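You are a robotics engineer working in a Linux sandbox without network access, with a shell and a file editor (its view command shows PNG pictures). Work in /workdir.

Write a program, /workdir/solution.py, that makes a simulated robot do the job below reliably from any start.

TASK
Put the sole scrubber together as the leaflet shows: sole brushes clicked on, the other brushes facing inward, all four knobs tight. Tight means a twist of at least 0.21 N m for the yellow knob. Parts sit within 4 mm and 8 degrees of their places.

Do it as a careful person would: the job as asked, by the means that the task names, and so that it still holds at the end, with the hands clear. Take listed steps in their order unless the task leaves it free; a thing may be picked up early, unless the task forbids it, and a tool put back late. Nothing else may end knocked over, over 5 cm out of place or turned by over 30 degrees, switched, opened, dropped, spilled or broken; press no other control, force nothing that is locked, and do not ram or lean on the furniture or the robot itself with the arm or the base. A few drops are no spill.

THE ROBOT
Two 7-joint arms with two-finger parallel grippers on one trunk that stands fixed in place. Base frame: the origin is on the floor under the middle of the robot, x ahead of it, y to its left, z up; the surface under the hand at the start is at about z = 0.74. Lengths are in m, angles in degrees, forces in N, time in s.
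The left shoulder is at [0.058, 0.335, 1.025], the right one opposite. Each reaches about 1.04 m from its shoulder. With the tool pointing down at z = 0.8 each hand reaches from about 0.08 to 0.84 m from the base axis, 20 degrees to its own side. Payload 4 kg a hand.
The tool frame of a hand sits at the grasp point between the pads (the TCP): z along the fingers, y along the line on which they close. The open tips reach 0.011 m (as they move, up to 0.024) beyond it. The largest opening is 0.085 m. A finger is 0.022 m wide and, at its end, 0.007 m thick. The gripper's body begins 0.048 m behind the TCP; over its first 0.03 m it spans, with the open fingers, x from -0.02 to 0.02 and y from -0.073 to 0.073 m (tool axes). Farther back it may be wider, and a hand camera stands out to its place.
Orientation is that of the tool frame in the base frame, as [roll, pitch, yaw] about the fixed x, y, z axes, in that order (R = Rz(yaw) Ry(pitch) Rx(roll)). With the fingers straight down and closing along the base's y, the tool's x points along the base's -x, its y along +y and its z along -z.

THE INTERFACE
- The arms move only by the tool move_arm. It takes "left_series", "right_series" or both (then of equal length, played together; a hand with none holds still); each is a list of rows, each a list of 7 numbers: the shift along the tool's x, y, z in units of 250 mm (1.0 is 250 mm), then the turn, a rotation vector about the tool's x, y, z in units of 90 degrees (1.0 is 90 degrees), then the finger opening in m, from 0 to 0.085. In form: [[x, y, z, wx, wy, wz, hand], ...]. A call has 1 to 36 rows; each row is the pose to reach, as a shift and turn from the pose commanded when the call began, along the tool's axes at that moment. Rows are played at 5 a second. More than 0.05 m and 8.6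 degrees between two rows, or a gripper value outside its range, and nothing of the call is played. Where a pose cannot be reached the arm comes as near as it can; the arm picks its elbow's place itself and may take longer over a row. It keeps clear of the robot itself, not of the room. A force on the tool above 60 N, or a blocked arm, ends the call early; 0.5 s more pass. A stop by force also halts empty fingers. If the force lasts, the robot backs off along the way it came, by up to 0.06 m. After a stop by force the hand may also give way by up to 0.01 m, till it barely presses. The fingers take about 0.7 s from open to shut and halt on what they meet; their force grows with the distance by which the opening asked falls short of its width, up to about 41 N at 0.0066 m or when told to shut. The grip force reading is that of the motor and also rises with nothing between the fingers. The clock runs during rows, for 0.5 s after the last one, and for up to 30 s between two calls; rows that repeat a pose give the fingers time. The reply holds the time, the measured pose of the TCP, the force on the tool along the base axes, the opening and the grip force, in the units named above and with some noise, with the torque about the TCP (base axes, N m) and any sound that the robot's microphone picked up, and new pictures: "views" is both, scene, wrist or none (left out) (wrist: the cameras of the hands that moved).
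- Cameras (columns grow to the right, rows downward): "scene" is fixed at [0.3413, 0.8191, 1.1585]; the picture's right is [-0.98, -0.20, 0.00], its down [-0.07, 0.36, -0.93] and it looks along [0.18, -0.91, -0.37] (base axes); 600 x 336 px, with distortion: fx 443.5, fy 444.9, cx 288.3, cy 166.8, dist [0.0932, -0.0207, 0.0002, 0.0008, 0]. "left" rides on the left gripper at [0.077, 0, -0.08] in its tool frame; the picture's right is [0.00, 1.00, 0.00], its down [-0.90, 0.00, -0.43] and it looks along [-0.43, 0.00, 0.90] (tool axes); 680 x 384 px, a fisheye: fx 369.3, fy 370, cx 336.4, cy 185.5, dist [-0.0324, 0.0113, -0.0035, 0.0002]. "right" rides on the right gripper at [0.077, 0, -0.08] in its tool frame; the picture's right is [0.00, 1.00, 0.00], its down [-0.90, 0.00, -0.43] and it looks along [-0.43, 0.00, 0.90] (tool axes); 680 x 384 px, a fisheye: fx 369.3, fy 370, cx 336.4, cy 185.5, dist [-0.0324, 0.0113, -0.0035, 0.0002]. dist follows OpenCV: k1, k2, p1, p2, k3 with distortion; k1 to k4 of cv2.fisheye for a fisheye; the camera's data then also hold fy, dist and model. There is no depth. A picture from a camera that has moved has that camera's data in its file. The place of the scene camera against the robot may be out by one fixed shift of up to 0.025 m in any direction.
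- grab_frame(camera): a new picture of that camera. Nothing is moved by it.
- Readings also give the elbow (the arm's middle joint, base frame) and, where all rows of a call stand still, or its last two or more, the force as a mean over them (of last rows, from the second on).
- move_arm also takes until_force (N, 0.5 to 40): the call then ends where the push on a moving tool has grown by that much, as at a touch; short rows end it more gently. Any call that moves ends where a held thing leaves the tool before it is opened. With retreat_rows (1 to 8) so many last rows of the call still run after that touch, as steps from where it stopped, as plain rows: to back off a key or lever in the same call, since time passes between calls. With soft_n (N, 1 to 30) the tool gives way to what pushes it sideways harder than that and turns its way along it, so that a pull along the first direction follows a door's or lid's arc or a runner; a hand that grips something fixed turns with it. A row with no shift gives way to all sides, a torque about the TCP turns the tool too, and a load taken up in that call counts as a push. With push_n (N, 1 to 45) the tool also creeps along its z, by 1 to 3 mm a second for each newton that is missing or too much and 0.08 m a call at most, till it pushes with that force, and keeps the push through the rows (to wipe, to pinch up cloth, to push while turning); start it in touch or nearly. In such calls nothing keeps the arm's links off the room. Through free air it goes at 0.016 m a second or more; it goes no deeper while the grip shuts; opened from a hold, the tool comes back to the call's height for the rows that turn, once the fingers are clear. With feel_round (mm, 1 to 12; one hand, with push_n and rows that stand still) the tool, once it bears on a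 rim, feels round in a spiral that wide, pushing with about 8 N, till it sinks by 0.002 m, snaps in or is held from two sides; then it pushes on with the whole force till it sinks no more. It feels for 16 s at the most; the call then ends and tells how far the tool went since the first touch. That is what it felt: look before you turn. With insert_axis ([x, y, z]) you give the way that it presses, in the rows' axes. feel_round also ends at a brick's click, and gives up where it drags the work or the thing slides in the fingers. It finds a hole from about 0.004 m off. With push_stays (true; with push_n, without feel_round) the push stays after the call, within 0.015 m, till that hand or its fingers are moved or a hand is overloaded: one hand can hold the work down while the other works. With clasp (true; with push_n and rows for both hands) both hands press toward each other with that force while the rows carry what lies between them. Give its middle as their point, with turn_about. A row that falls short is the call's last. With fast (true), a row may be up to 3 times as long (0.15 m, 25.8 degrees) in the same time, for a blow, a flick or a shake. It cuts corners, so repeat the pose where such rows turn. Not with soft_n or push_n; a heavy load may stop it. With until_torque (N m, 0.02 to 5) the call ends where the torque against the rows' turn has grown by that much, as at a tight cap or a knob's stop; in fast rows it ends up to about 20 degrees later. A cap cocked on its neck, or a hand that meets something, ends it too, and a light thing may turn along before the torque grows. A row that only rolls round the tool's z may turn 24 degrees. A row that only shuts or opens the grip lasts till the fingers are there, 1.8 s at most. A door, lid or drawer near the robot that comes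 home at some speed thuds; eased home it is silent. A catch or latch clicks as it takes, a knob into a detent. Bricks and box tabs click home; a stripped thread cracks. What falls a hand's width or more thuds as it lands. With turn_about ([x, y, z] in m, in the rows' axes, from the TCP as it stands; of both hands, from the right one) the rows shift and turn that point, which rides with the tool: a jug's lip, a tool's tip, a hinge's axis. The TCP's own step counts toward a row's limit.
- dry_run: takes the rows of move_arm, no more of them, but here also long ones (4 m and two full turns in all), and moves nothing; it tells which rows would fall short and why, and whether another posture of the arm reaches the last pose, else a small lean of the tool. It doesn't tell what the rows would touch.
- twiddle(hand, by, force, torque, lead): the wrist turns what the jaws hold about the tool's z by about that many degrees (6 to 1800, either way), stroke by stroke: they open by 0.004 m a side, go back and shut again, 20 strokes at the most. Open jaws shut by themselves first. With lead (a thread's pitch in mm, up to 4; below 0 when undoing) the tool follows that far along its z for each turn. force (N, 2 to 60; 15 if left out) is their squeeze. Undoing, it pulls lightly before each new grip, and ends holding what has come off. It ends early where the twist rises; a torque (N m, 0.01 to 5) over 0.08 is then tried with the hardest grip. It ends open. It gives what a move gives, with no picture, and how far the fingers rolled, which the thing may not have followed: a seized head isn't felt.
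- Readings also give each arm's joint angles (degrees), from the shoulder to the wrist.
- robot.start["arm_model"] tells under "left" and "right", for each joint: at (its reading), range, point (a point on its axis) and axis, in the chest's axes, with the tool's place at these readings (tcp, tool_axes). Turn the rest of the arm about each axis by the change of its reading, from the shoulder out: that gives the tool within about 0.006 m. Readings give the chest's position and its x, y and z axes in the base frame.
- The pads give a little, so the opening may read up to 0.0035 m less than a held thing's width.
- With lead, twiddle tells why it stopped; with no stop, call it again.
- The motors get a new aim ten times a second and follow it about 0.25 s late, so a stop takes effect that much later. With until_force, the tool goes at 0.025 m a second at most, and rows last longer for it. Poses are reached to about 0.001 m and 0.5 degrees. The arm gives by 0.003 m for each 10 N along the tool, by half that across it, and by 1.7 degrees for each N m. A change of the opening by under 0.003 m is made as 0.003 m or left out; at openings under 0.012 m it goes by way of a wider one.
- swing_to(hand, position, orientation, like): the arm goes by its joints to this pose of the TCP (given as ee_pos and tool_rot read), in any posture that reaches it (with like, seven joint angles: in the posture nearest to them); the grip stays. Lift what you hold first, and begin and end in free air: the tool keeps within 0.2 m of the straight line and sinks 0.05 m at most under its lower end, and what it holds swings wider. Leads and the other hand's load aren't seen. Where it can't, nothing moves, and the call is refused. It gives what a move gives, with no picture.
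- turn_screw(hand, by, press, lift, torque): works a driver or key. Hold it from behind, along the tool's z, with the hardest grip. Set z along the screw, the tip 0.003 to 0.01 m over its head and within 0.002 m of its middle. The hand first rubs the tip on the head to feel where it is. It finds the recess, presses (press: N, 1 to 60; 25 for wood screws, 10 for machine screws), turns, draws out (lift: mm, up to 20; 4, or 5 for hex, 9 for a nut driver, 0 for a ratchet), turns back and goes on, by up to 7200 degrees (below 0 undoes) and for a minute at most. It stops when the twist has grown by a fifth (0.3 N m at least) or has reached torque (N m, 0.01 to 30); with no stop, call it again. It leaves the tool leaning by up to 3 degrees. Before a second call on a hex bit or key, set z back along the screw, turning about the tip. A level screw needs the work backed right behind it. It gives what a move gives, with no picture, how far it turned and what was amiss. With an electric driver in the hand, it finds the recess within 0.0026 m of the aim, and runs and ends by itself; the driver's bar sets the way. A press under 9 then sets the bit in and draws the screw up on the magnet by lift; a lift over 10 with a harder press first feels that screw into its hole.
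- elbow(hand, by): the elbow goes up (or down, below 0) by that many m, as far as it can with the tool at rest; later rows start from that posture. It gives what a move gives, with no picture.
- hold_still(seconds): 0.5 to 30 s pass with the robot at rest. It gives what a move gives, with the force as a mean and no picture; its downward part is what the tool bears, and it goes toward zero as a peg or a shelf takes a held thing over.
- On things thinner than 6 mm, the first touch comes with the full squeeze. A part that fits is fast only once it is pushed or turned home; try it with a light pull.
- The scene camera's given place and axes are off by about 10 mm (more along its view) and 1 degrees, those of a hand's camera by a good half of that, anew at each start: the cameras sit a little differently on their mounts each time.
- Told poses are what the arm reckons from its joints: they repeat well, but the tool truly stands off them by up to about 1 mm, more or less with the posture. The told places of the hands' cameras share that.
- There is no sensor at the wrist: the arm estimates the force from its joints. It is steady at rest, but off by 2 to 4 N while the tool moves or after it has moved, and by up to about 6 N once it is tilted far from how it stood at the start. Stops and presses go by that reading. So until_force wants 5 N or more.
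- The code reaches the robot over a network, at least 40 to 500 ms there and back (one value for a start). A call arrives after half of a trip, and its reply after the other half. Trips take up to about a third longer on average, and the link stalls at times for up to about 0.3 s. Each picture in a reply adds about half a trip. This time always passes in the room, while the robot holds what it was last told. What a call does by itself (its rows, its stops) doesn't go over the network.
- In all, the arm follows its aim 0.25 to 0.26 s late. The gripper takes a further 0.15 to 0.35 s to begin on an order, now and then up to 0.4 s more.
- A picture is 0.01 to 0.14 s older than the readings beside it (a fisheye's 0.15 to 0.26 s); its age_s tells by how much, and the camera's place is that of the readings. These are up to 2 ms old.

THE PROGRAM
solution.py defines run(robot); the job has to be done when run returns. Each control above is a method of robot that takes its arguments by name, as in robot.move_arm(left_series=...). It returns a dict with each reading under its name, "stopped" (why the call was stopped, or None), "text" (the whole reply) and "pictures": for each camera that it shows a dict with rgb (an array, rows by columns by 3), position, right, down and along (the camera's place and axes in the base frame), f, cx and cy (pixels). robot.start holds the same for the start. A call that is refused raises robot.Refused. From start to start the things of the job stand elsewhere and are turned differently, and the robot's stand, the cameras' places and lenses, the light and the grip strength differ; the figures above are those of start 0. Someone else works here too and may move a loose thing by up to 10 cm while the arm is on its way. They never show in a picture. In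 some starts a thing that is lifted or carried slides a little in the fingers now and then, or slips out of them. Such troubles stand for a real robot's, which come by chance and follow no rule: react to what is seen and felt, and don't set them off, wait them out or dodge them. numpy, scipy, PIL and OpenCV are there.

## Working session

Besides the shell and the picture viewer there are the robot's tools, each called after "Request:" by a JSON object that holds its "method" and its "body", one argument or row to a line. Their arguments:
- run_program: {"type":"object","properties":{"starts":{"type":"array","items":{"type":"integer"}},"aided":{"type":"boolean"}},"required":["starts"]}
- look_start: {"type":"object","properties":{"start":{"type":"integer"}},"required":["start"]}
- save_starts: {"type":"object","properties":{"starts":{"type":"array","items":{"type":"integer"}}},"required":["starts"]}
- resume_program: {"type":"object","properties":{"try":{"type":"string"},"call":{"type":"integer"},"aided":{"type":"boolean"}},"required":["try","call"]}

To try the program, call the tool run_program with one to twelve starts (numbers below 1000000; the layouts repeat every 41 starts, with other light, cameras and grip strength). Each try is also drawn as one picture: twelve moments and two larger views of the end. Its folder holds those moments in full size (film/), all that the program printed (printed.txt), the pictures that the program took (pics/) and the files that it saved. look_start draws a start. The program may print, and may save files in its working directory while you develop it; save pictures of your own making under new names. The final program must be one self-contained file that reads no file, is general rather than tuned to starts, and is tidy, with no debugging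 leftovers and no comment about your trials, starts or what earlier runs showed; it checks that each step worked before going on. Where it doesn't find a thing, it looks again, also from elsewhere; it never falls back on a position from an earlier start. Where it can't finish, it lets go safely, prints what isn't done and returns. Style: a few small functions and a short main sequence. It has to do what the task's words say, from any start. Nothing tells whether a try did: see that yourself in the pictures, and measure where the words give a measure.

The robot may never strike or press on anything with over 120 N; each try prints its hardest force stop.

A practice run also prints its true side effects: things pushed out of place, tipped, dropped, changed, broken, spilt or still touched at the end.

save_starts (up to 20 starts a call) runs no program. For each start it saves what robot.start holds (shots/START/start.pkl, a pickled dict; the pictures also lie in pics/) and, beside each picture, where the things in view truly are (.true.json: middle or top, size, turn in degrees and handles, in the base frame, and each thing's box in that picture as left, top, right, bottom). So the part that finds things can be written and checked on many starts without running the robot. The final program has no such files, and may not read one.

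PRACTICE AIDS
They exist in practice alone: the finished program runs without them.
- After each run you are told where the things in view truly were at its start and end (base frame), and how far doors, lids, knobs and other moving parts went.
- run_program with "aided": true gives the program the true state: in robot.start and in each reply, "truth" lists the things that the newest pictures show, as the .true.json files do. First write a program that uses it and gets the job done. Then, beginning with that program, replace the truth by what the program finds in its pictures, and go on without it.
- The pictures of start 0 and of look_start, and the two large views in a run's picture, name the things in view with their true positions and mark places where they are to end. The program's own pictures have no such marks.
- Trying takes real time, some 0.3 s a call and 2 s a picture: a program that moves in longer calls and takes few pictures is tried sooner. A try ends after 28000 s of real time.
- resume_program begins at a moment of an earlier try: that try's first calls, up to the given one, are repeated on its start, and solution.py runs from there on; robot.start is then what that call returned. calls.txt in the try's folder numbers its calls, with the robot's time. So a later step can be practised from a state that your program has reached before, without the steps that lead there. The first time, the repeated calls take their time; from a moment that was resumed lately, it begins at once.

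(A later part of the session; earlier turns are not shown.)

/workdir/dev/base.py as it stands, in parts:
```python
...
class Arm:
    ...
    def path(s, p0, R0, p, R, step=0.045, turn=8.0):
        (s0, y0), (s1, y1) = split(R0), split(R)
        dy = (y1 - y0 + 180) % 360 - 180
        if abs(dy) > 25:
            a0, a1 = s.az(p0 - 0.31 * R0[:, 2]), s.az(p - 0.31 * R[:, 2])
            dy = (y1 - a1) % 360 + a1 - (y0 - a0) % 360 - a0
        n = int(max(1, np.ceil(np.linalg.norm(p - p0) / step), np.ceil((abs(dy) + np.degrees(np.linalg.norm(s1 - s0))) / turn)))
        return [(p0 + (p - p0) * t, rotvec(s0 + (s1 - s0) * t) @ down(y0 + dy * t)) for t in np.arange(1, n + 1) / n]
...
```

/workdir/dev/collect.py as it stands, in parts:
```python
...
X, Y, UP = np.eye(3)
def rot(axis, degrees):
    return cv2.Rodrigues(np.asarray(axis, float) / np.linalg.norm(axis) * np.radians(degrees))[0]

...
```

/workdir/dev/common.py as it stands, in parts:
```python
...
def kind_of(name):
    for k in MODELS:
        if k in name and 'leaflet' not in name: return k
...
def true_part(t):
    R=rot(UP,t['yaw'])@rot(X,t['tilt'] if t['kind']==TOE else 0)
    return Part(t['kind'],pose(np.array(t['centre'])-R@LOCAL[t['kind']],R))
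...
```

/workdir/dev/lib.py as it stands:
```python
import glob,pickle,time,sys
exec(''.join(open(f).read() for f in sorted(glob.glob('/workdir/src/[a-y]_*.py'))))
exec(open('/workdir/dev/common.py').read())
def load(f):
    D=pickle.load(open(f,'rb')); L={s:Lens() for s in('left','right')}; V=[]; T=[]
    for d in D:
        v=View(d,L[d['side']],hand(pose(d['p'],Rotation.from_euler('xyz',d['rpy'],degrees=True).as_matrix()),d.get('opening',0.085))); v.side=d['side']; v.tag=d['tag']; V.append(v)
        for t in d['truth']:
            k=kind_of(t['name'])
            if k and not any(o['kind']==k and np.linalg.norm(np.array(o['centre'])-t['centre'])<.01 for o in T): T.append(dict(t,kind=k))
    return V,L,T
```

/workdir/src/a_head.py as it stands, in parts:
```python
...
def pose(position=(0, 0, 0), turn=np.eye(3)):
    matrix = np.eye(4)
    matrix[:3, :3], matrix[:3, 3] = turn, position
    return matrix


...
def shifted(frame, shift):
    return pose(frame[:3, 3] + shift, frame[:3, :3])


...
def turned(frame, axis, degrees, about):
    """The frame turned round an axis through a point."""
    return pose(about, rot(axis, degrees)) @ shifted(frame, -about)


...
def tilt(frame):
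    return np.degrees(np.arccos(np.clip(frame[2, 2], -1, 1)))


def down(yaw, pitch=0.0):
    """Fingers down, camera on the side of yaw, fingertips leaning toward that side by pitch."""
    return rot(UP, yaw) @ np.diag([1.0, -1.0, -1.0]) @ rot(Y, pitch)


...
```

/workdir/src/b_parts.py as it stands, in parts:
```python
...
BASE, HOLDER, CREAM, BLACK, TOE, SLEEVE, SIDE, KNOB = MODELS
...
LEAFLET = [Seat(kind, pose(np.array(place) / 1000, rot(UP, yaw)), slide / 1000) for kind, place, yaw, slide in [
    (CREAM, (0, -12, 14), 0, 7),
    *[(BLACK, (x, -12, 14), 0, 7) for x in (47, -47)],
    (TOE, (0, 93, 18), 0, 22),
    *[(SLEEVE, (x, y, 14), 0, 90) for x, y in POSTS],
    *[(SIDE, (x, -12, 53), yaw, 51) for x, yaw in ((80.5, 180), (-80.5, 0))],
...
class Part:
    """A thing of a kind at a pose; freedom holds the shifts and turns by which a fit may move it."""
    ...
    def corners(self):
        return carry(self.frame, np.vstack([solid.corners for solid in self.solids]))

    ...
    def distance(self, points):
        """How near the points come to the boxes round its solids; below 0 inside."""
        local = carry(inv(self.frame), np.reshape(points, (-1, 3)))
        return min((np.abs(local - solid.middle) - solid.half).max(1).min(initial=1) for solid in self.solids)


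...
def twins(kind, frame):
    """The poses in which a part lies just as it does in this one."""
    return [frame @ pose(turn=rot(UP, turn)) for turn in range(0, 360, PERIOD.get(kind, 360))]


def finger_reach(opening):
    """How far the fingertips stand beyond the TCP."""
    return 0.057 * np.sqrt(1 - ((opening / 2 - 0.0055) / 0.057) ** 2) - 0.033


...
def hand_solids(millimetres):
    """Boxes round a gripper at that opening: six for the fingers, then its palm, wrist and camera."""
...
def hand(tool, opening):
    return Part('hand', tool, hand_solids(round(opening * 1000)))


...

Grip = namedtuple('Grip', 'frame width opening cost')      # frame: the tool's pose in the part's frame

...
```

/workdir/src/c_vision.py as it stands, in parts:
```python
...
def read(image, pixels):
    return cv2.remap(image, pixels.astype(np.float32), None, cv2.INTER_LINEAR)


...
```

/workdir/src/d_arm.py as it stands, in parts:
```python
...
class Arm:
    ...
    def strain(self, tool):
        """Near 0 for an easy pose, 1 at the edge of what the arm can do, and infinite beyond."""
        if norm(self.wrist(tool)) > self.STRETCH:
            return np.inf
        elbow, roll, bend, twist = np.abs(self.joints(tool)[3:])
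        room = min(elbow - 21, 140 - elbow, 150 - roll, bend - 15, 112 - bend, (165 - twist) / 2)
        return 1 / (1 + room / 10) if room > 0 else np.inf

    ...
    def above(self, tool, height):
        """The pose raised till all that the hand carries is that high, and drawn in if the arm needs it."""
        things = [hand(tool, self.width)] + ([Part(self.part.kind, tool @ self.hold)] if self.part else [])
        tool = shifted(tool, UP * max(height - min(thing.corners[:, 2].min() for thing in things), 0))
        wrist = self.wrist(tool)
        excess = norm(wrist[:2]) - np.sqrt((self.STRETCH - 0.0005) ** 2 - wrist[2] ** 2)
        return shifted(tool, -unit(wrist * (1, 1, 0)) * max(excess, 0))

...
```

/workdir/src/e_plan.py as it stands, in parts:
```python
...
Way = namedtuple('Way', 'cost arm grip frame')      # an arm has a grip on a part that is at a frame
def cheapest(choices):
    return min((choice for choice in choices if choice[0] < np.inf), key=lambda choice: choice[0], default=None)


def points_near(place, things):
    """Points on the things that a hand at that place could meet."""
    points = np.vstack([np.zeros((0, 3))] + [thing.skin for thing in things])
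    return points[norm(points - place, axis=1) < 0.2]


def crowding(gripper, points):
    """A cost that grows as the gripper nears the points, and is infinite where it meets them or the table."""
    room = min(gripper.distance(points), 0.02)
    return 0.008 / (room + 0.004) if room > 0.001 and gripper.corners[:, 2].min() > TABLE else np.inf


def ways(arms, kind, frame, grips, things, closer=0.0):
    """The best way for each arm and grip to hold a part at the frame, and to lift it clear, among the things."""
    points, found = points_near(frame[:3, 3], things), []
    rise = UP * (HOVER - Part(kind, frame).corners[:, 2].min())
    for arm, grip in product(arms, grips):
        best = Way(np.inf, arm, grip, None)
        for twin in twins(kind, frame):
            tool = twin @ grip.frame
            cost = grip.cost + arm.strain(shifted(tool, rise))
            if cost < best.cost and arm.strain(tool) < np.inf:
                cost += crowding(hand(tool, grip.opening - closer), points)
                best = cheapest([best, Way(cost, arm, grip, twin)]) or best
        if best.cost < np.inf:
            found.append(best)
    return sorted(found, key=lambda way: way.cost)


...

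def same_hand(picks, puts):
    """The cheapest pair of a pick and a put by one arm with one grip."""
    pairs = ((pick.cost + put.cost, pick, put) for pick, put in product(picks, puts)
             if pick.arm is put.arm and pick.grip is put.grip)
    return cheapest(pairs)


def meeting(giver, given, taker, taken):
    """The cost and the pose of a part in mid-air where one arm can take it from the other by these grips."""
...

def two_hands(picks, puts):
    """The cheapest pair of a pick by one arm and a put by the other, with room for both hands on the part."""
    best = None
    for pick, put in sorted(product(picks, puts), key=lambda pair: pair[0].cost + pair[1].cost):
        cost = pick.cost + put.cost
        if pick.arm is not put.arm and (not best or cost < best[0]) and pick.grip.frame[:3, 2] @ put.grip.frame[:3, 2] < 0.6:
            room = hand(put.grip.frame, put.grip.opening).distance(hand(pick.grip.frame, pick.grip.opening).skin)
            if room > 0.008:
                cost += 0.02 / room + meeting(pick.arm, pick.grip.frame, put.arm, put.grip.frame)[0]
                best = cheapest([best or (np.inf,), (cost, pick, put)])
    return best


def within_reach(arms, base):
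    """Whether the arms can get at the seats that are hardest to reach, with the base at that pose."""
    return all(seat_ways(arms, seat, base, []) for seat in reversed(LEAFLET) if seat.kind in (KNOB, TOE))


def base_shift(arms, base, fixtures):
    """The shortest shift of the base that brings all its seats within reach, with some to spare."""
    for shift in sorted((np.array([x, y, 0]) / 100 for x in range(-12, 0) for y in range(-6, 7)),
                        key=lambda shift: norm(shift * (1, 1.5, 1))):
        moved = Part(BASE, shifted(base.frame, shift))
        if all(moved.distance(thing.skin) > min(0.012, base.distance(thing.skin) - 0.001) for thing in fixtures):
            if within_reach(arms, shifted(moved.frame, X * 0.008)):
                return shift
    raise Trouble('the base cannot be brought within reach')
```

View /workdir/dev/b.png

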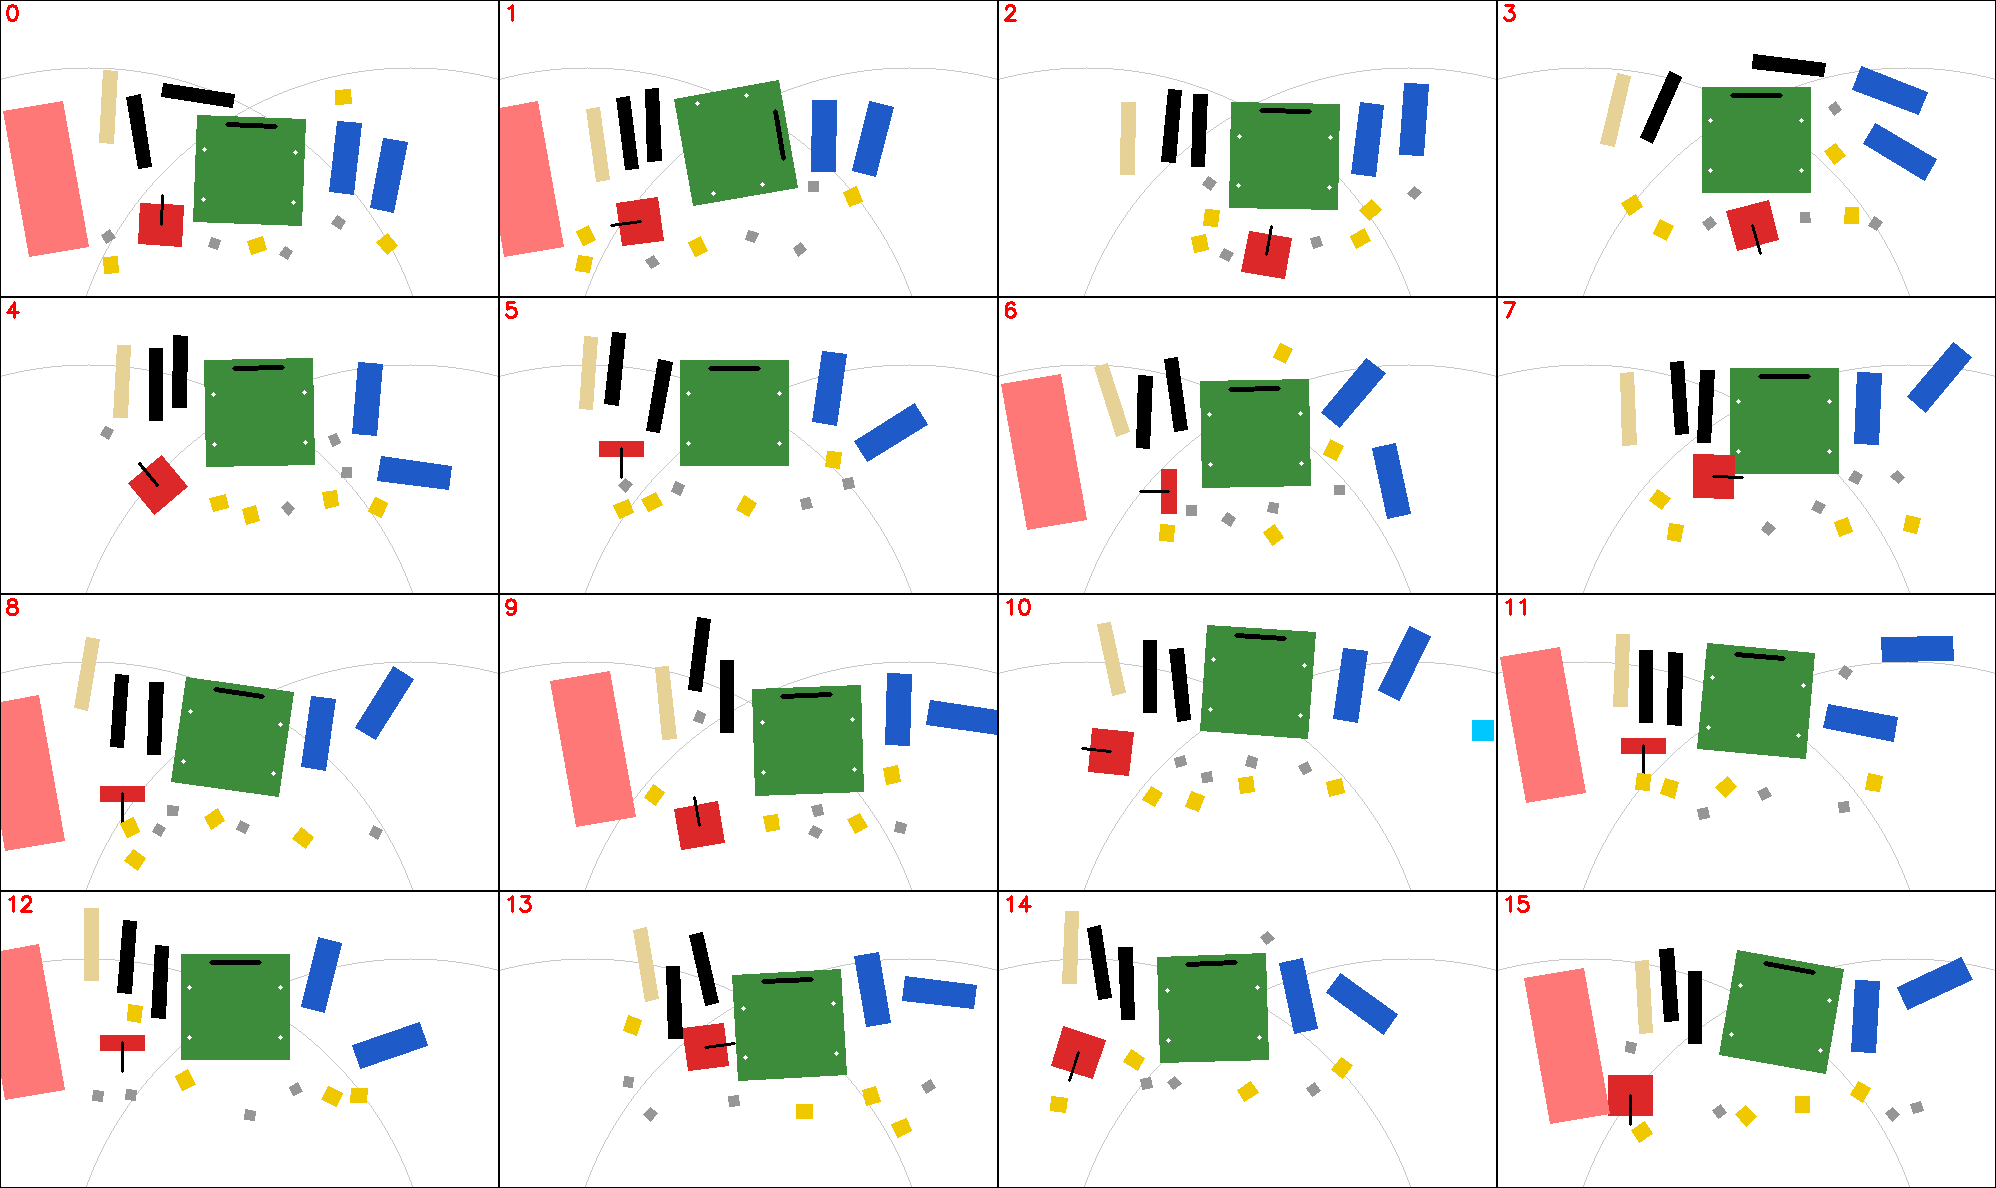

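View /workdir/dev/a.png

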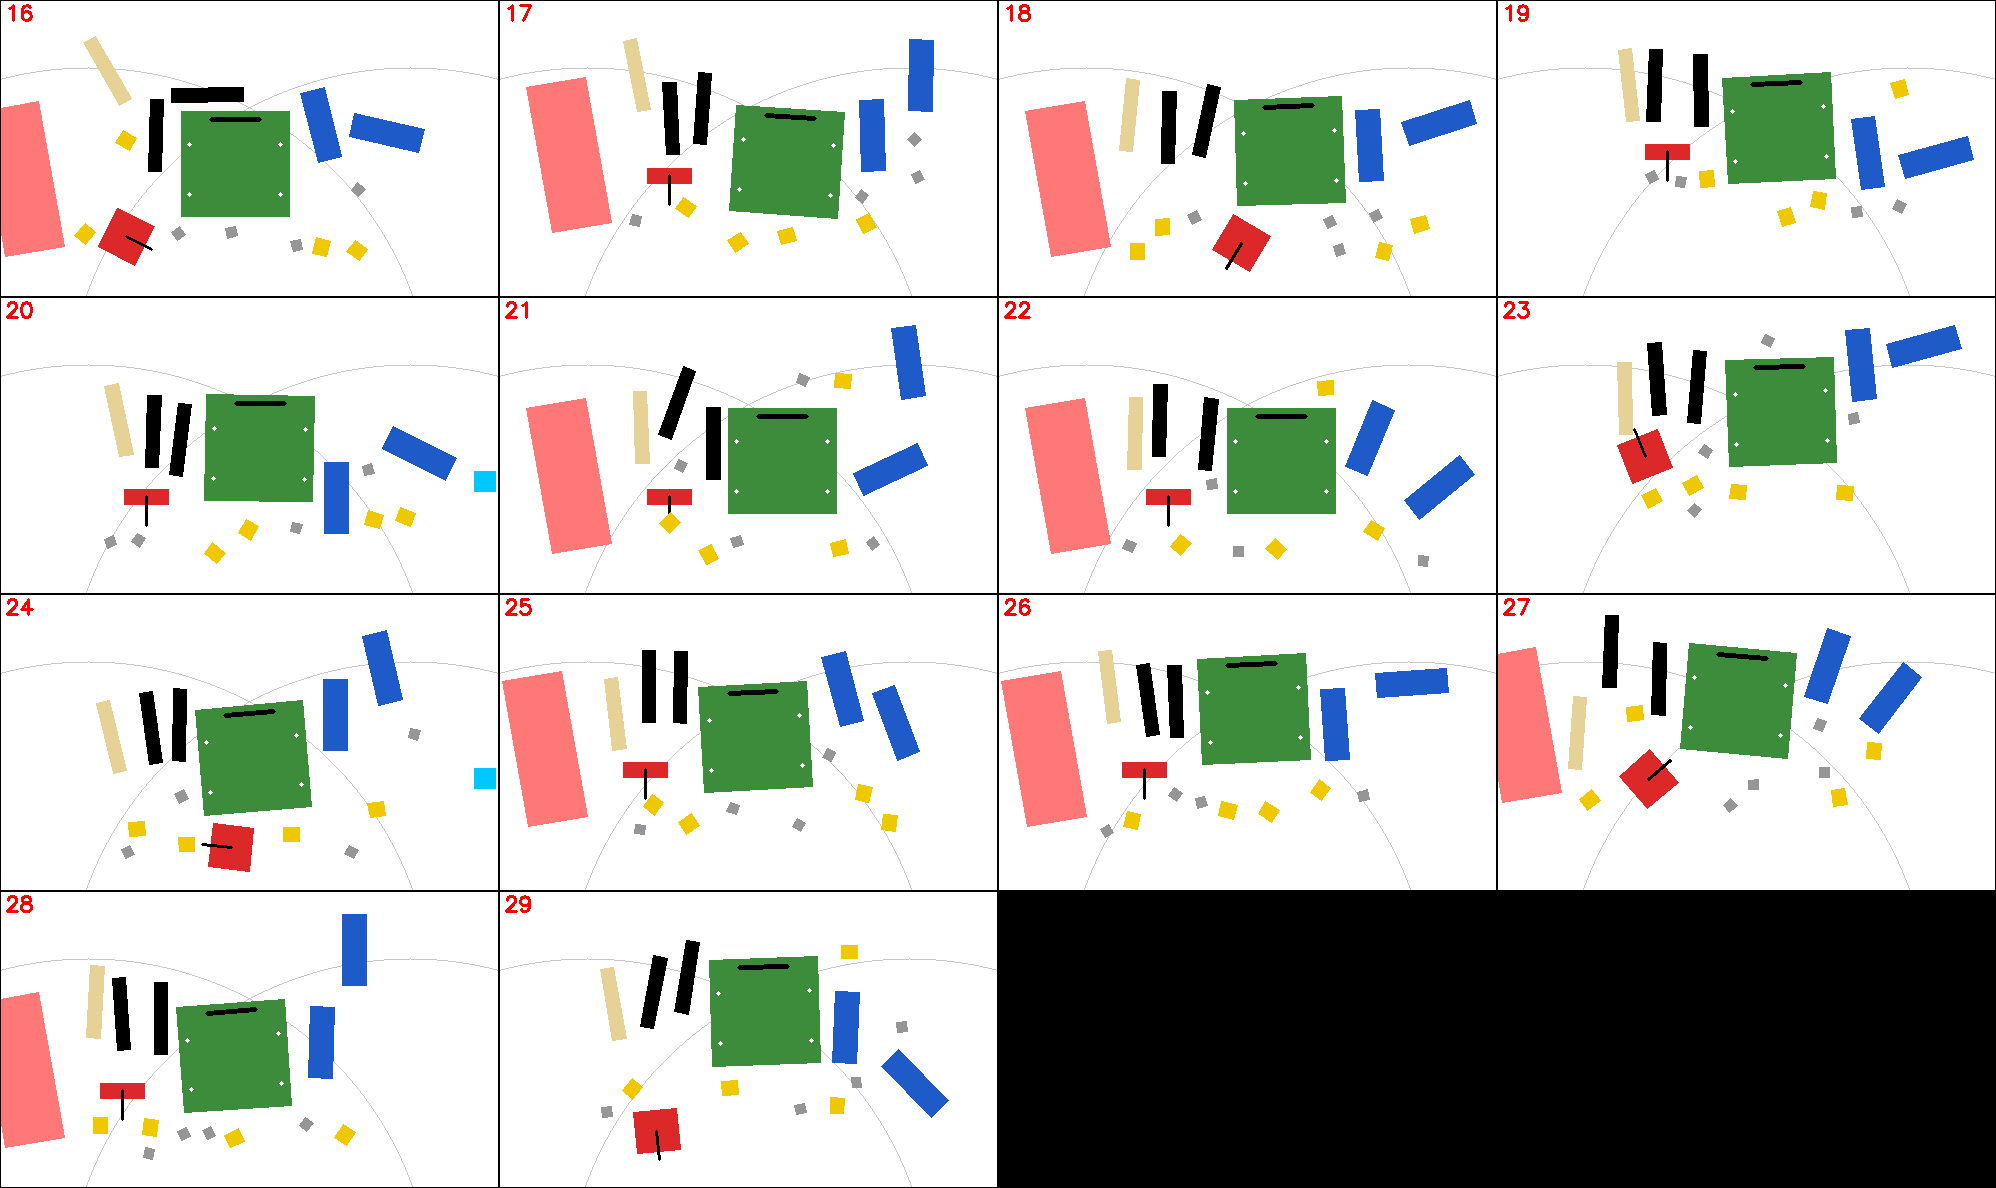

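```bash
cd /workdir && python3 - <<'EOF'
import re
p='src/b_parts.py'; s=open(p).read()
a=s.index("Grip = namedtuple")
s=s[:a]+'''# A grip: the tool's pose in the part's frame, the width between the pads, and the opening on the way in.
Grip = namedtuple('Grip', 'frame width opening cost askew', defaults=[False])

# The yaw of a pinch, the width between its pads, how high its fingertips end, and where it may take hold (mm).
PINCHES = {CREAM: (90, 28, 3, [(0, 0), (0, 12), (0, -12)]),
           TOE: (0, 32, 55, [(x, -9.5) for x in (0, 20, -20, 31, -31)]),
           SLEEVE: (0, 20, 21, [(0, 0)]),
           SIDE: (90, 50, 12, [(0, 0), (0, 15), (0, -15)]),
           KNOB: (0, 29, 6, [(0, 0)])}
PINCHES[BLACK] = PINCHES[CREAM]
TOE_BACK = 0.007      # from the middle of the toe brush's plate to its back


@lru_cache(maxsize=None)
def pinches(kind):
    """Grips from the top of a part, upright or leaning round the line on which the fingers close."""
    yaw, width, lowest, places = PINCHES[kind]
    grips, skin = [], Part(kind, np.eye(4)).skin
    for pitch, (rank, place), flip in product((0, 10, -10, 20, -20, 30, -30, 42, -42), enumerate(places), (0, 180)):
        turn = down(yaw + flip, pitch)
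        pad = np.array([*place, lowest + np.abs(turn[2]) @ (11, 0, 10)]) / 1000
        frame = pose(pad - turn[:, 2] * (finger_reach(width / 1000) - 0.01), turn)
        if Part('hand', frame, hand_solids(width)[6:]).distance(skin) > 0.004:
            grips.append(Grip(frame, width / 1000, width / 1000 + 0.013, abs(pitch) / 30 + 0.3 * bool(rank)))
    return grips


@lru_cache(maxsize=None)
def slants(kind):
    """Pinches with the pads askew to the part's sides, for a brush that is too far off or leans."""
    grips = []
    for grip, roll in product(pinches(kind)[:2], (10, -10, 20, -20)):
        slope = np.sin(np.radians(abs(roll)))
        frame = shifted(grip.frame @ turned(np.eye(4), X, roll, UP * 0.012), UP * slope * 0.025)
        grips.append(Grip(frame, grip.width + slope * 0.008, grip.opening + slope * 0.03, 2 + abs(roll) / 10, True))
    return grips


@lru_cache(maxsize=None)
def spans():
    """Grips on the back of the toe brush, across its whole length, which the fingers only just span."""
    return [Grip(pose((x, TOE_BACK - 0.009 + finger_reach(WIDEST), 0.0425), rot(X, -90) @ down(yaw)),
                 WIDEST, WIDEST, 1 + abs(x) * 80) for x in (0, 0.008, -0.008, 0.016, -0.016) for yaw in (0, 180)]


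def grips_on(part):
    if part.kind in (SLEEVE, KNOB):
        return pinches(part.kind)
    return pinches(part.kind) + slants(part.kind) + (spans() if part.kind == TOE and tilt(part.frame) > 55 else [])


'''
open(p,'w').write(s)

p='src/e_plan.py'; s=open(p).read()
a=s.index("def ways("); b=s.index("def same_hand")
s=s[:a]+'''def ways(arms, part, grips, things, closer=0.0):
    """The best way for each arm and grip to hold a part among the things, and to lift it clear."""
    points = points_near(part.middle, [thing for thing in things if thing is not part])
    rise = UP * (HOVER - part.corners[:, 2].min())
    for grip, arm in product(grips, arms):
        best = Way(np.inf, arm, grip, None)
        for twin in twins(part.kind, part.frame):
            tool = twin @ grip.frame
            cost = grip.cost + arm.strain(shifted(tool, rise))
            if cost < best.cost and arm.strain(tool) < np.inf:
                cost += crowding(hand(tool, grip.opening - closer), points)
                best = cheapest([best, Way(cost, arm, grip, twin)]) or best
        if best.cost < np.inf:
            yield best


def seat_ways(arms, seat, base, things, grips=None):
    """The ways to put a part into its seat; a knob has to be held from straight above."""
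    grips = [grip for grip in grips or pinches(seat.kind) if seat.kind != KNOB or tilt(grip.frame) > 179]
    return ways(arms, Part(seat.kind, base.frame @ seat.frame), grips, things, closer=0.004)


def pick_ways(arms, part, things):
    return ways(arms, part, grips_on(part), things)


'''+s[b:]
s=s.replace("return all(seat_ways(arms, seat, base, []) for","return all(any(seat_ways(arms, seat, base, [])) for")
s=s.replace("if within_reach(arms, shifted(moved.frame, X * 0.008)):","if within_reach(arms, Part(BASE, shifted(moved.frame, X * 0.008))):")
a=s.index("def two_hands"); b=s.index("def within_reach")
s=s[:a]+'''def two_hands(picks, puts):
    """The cheapest pair of a pick by one arm and a put by the other, with room for both hands on the part."""
    best = (np.inf,)
    for pick, put in sorted(product(picks, puts), key=lambda pair: pair[0].cost + pair[1].cost):
        given, taken, cost = pick.grip, put.grip, pick.cost + put.cost
        if pick.arm is not put.arm and cost < best[0] and given.frame[:3, 2] @ taken.frame[:3, 2] < 0.6:
            room = hand(taken.frame, taken.opening).distance(hand(given.frame, given.opening).skin)
            if room > 0.006:
                cost += 0.02 / room + meeting(pick.arm, given.frame, put.arm, taken.frame)[0]
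                best = cheapest([best, (cost, pick, put)]) or best
    return cheapest([best])


'''+s[b:]
open(p,'w').write(s)
EOF
cat > dev/t11.py <<'EOF'
exec(open('dev/lib.py').read())
sys.path.insert(0,'dev'); from truth import things as TT
class Fake:
    start={s+k:v for s in('left','right') for k,v in(('_tool_rot',[180,0,0]),('_ee_pos',[.5,0,1]),('_grip_width',.085))}|{'text':''}
arms=[Arm(Fake,s) for s in('left','right')]
for s in map(int,sys.argv[1:]) if sys.argv[1:] else range(30):
    t0=time.time(); P=[true_part(dict(t,kind=kind_of(t['name']))) for t in TT(s) if kind_of(t['name'])]
    base=[p for p in P if p.kind==BASE][0]; loose=[p for p in P if p is not base]; o=[]
    if not within_reach(arms,base):
        sh=base_shift(arms,base,[]); base.frame=shifted(base.frame,sh); o.append('PULL %s inway %s'%(sh[:2],[p.kind for p in loose if base.distance(p.skin)<.015]))
    th=[base]+loose+[Part(s.kind,base.frame@s.frame) for s in LEAFLET[:3]]
    p=[p for p in loose if p.kind==TOE][0]; puts=list(seat_ways(arms,LEAFLET[3],base,th)); picks=list(pick_ways(arms,p,th))
    h=same_hand(picks,puts) or two_hands(picks,puts)
    o.append('toe(t%d) '%tilt(p.frame)+('%s w%.3f x%.3f>%s p%d x%.3f c%.1f'%(h[1].arm.side[0],h[1].grip.width,h[1].grip.frame[0,3],h[2].arm.side[0],180-tilt(h[2].grip.frame)+.5,h[2].grip.frame[0,3],h[0]) if h else 'NONE %d %d'%(len(picks),len(puts))))
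    o.append([p.kind for p in loose if not any(pick_ways(arms,p,th))])
    print(s,*o,'%.0fs'%(time.time()-t0))
EOF
python3 dev/t11.py
```

```text
0 toe(t90) l w0.085 x0.000>r p30 x0.038 c6.1 [] 6s
1 PULL [-0.05  0.01] inway [] toe(t90) r w0.085 x0.000>l p30 x0.038 c6.3 [] 6s
2 toe(t90) l w0.085 x0.000>r p30 x0.038 c6.1 [] 4s
3 toe(t90) l w0.085 x0.000>r p30 x0.038 c6.3 [] 3s
4 PULL [-0.02  0.  ] inway [] toe(t90) l w0.085 x0.000>r p30 x0.038 c6.7 [] 1s
5 PULL [-0.02  0.  ] inway [] toe(t0) l w0.032 x-0.007>l p30 x-0.007 c3.7 [] 1s
6 toe(t0) r w0.032 x0.007>r p30 x0.007 c3.3 [] 1s
7 PULL [-0.03  0.  ] inway ['toe brush'] toe(t65) l w0.085 x-0.016>r p20 x0.035 c6.5 [] 2s
8 toe(t0) r w0.032 x0.004>r p20 x0.004 c2.8 [] 1s
9 toe(t90) l w0.085 x0.000>r p30 x0.038 c6.2 [] 4s
10 PULL [-0.08  0.01] inway ['sleeve', 'sleeve', 'sleeve', 'knob'] toe(t92) l w0.085 x0.000>r p30 x0.038 c6.3 ['sleeve'] 3s
11 PULL [-0.04  0.01] inway [] toe(t0) r w0.032 x0.007>r p30 x0.007 c3.5 [] 1s
12 PULL [-0.02  0.  ] inway ['knob'] toe(t0) l w0.032 x-0.007>l p30 x-0.007 c3.7 [] 1s
13 toe(t92) l w0.085 x0.000>r p30 x0.038 c6.5 [] 2s
14 PULL [-0.04 -0.01] inway ['sleeve', 'knob'] toe(t92) l w0.085 x0.000>r p30 x0.038 c6.7 [] 1s
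15 PULL [-0.05  0.  ] inway ['knob'] toe(t90) l w0.085 x-0.016>r p20 x0.035 c6.3 [] 2s
16 toe(t90) l w0.085 x0.000>r p30 x0.038 c6.2 [] 4s
17 toe(t0) r w0.032 x0.002>r p10 x0.002 c2.0 [] 1s
18 toe(t90) l w0.085 x0.000>r p30 x0.038 c6.1 [] 3s
19 toe(t0) r w0.032 x0.007>r p30 x0.007 c3.6 [] 1s
20 toe(t0) r w0.032 x0.002>r p10 x0.002 c2.3 [] 1s
21 toe(t0) r w0.032 x0.000>r p0 x0.000 c1.5 [] 1s
22 toe(t0) r w0.032 x0.000>r p0 x0.000 c1.5 [] 1s
23 PULL [-0.04  0.  ] inway ['knob', 'knob'] toe(t42) NONE 16 42 ['knob'] 1s
24 toe(t90) r w0.085 x0.000>l p30 x-0.038 c6.0 [] 5s
25 toe(t0) l w0.032 x-0.004>l p20 x-0.004 c2.7 [] 1s
26 PULL [-0.02  0.  ] inway [] toe(t0) l w0.032 x-0.038>l p30 x-0.038 c4.0 [] 1s
27 PULL [-0.03  0.  ] inway [] toe(t90) l w0.085 x0.000>r p30 x0.038 c6.4 [] 1s
28 toe(t0) l w0.032 x0.000>l p0 x0.000 c1.3 [] 1s
29 toe(t90) r w0.085 x0.000>l p42 x-0.040 c6.9 [] 1s
```

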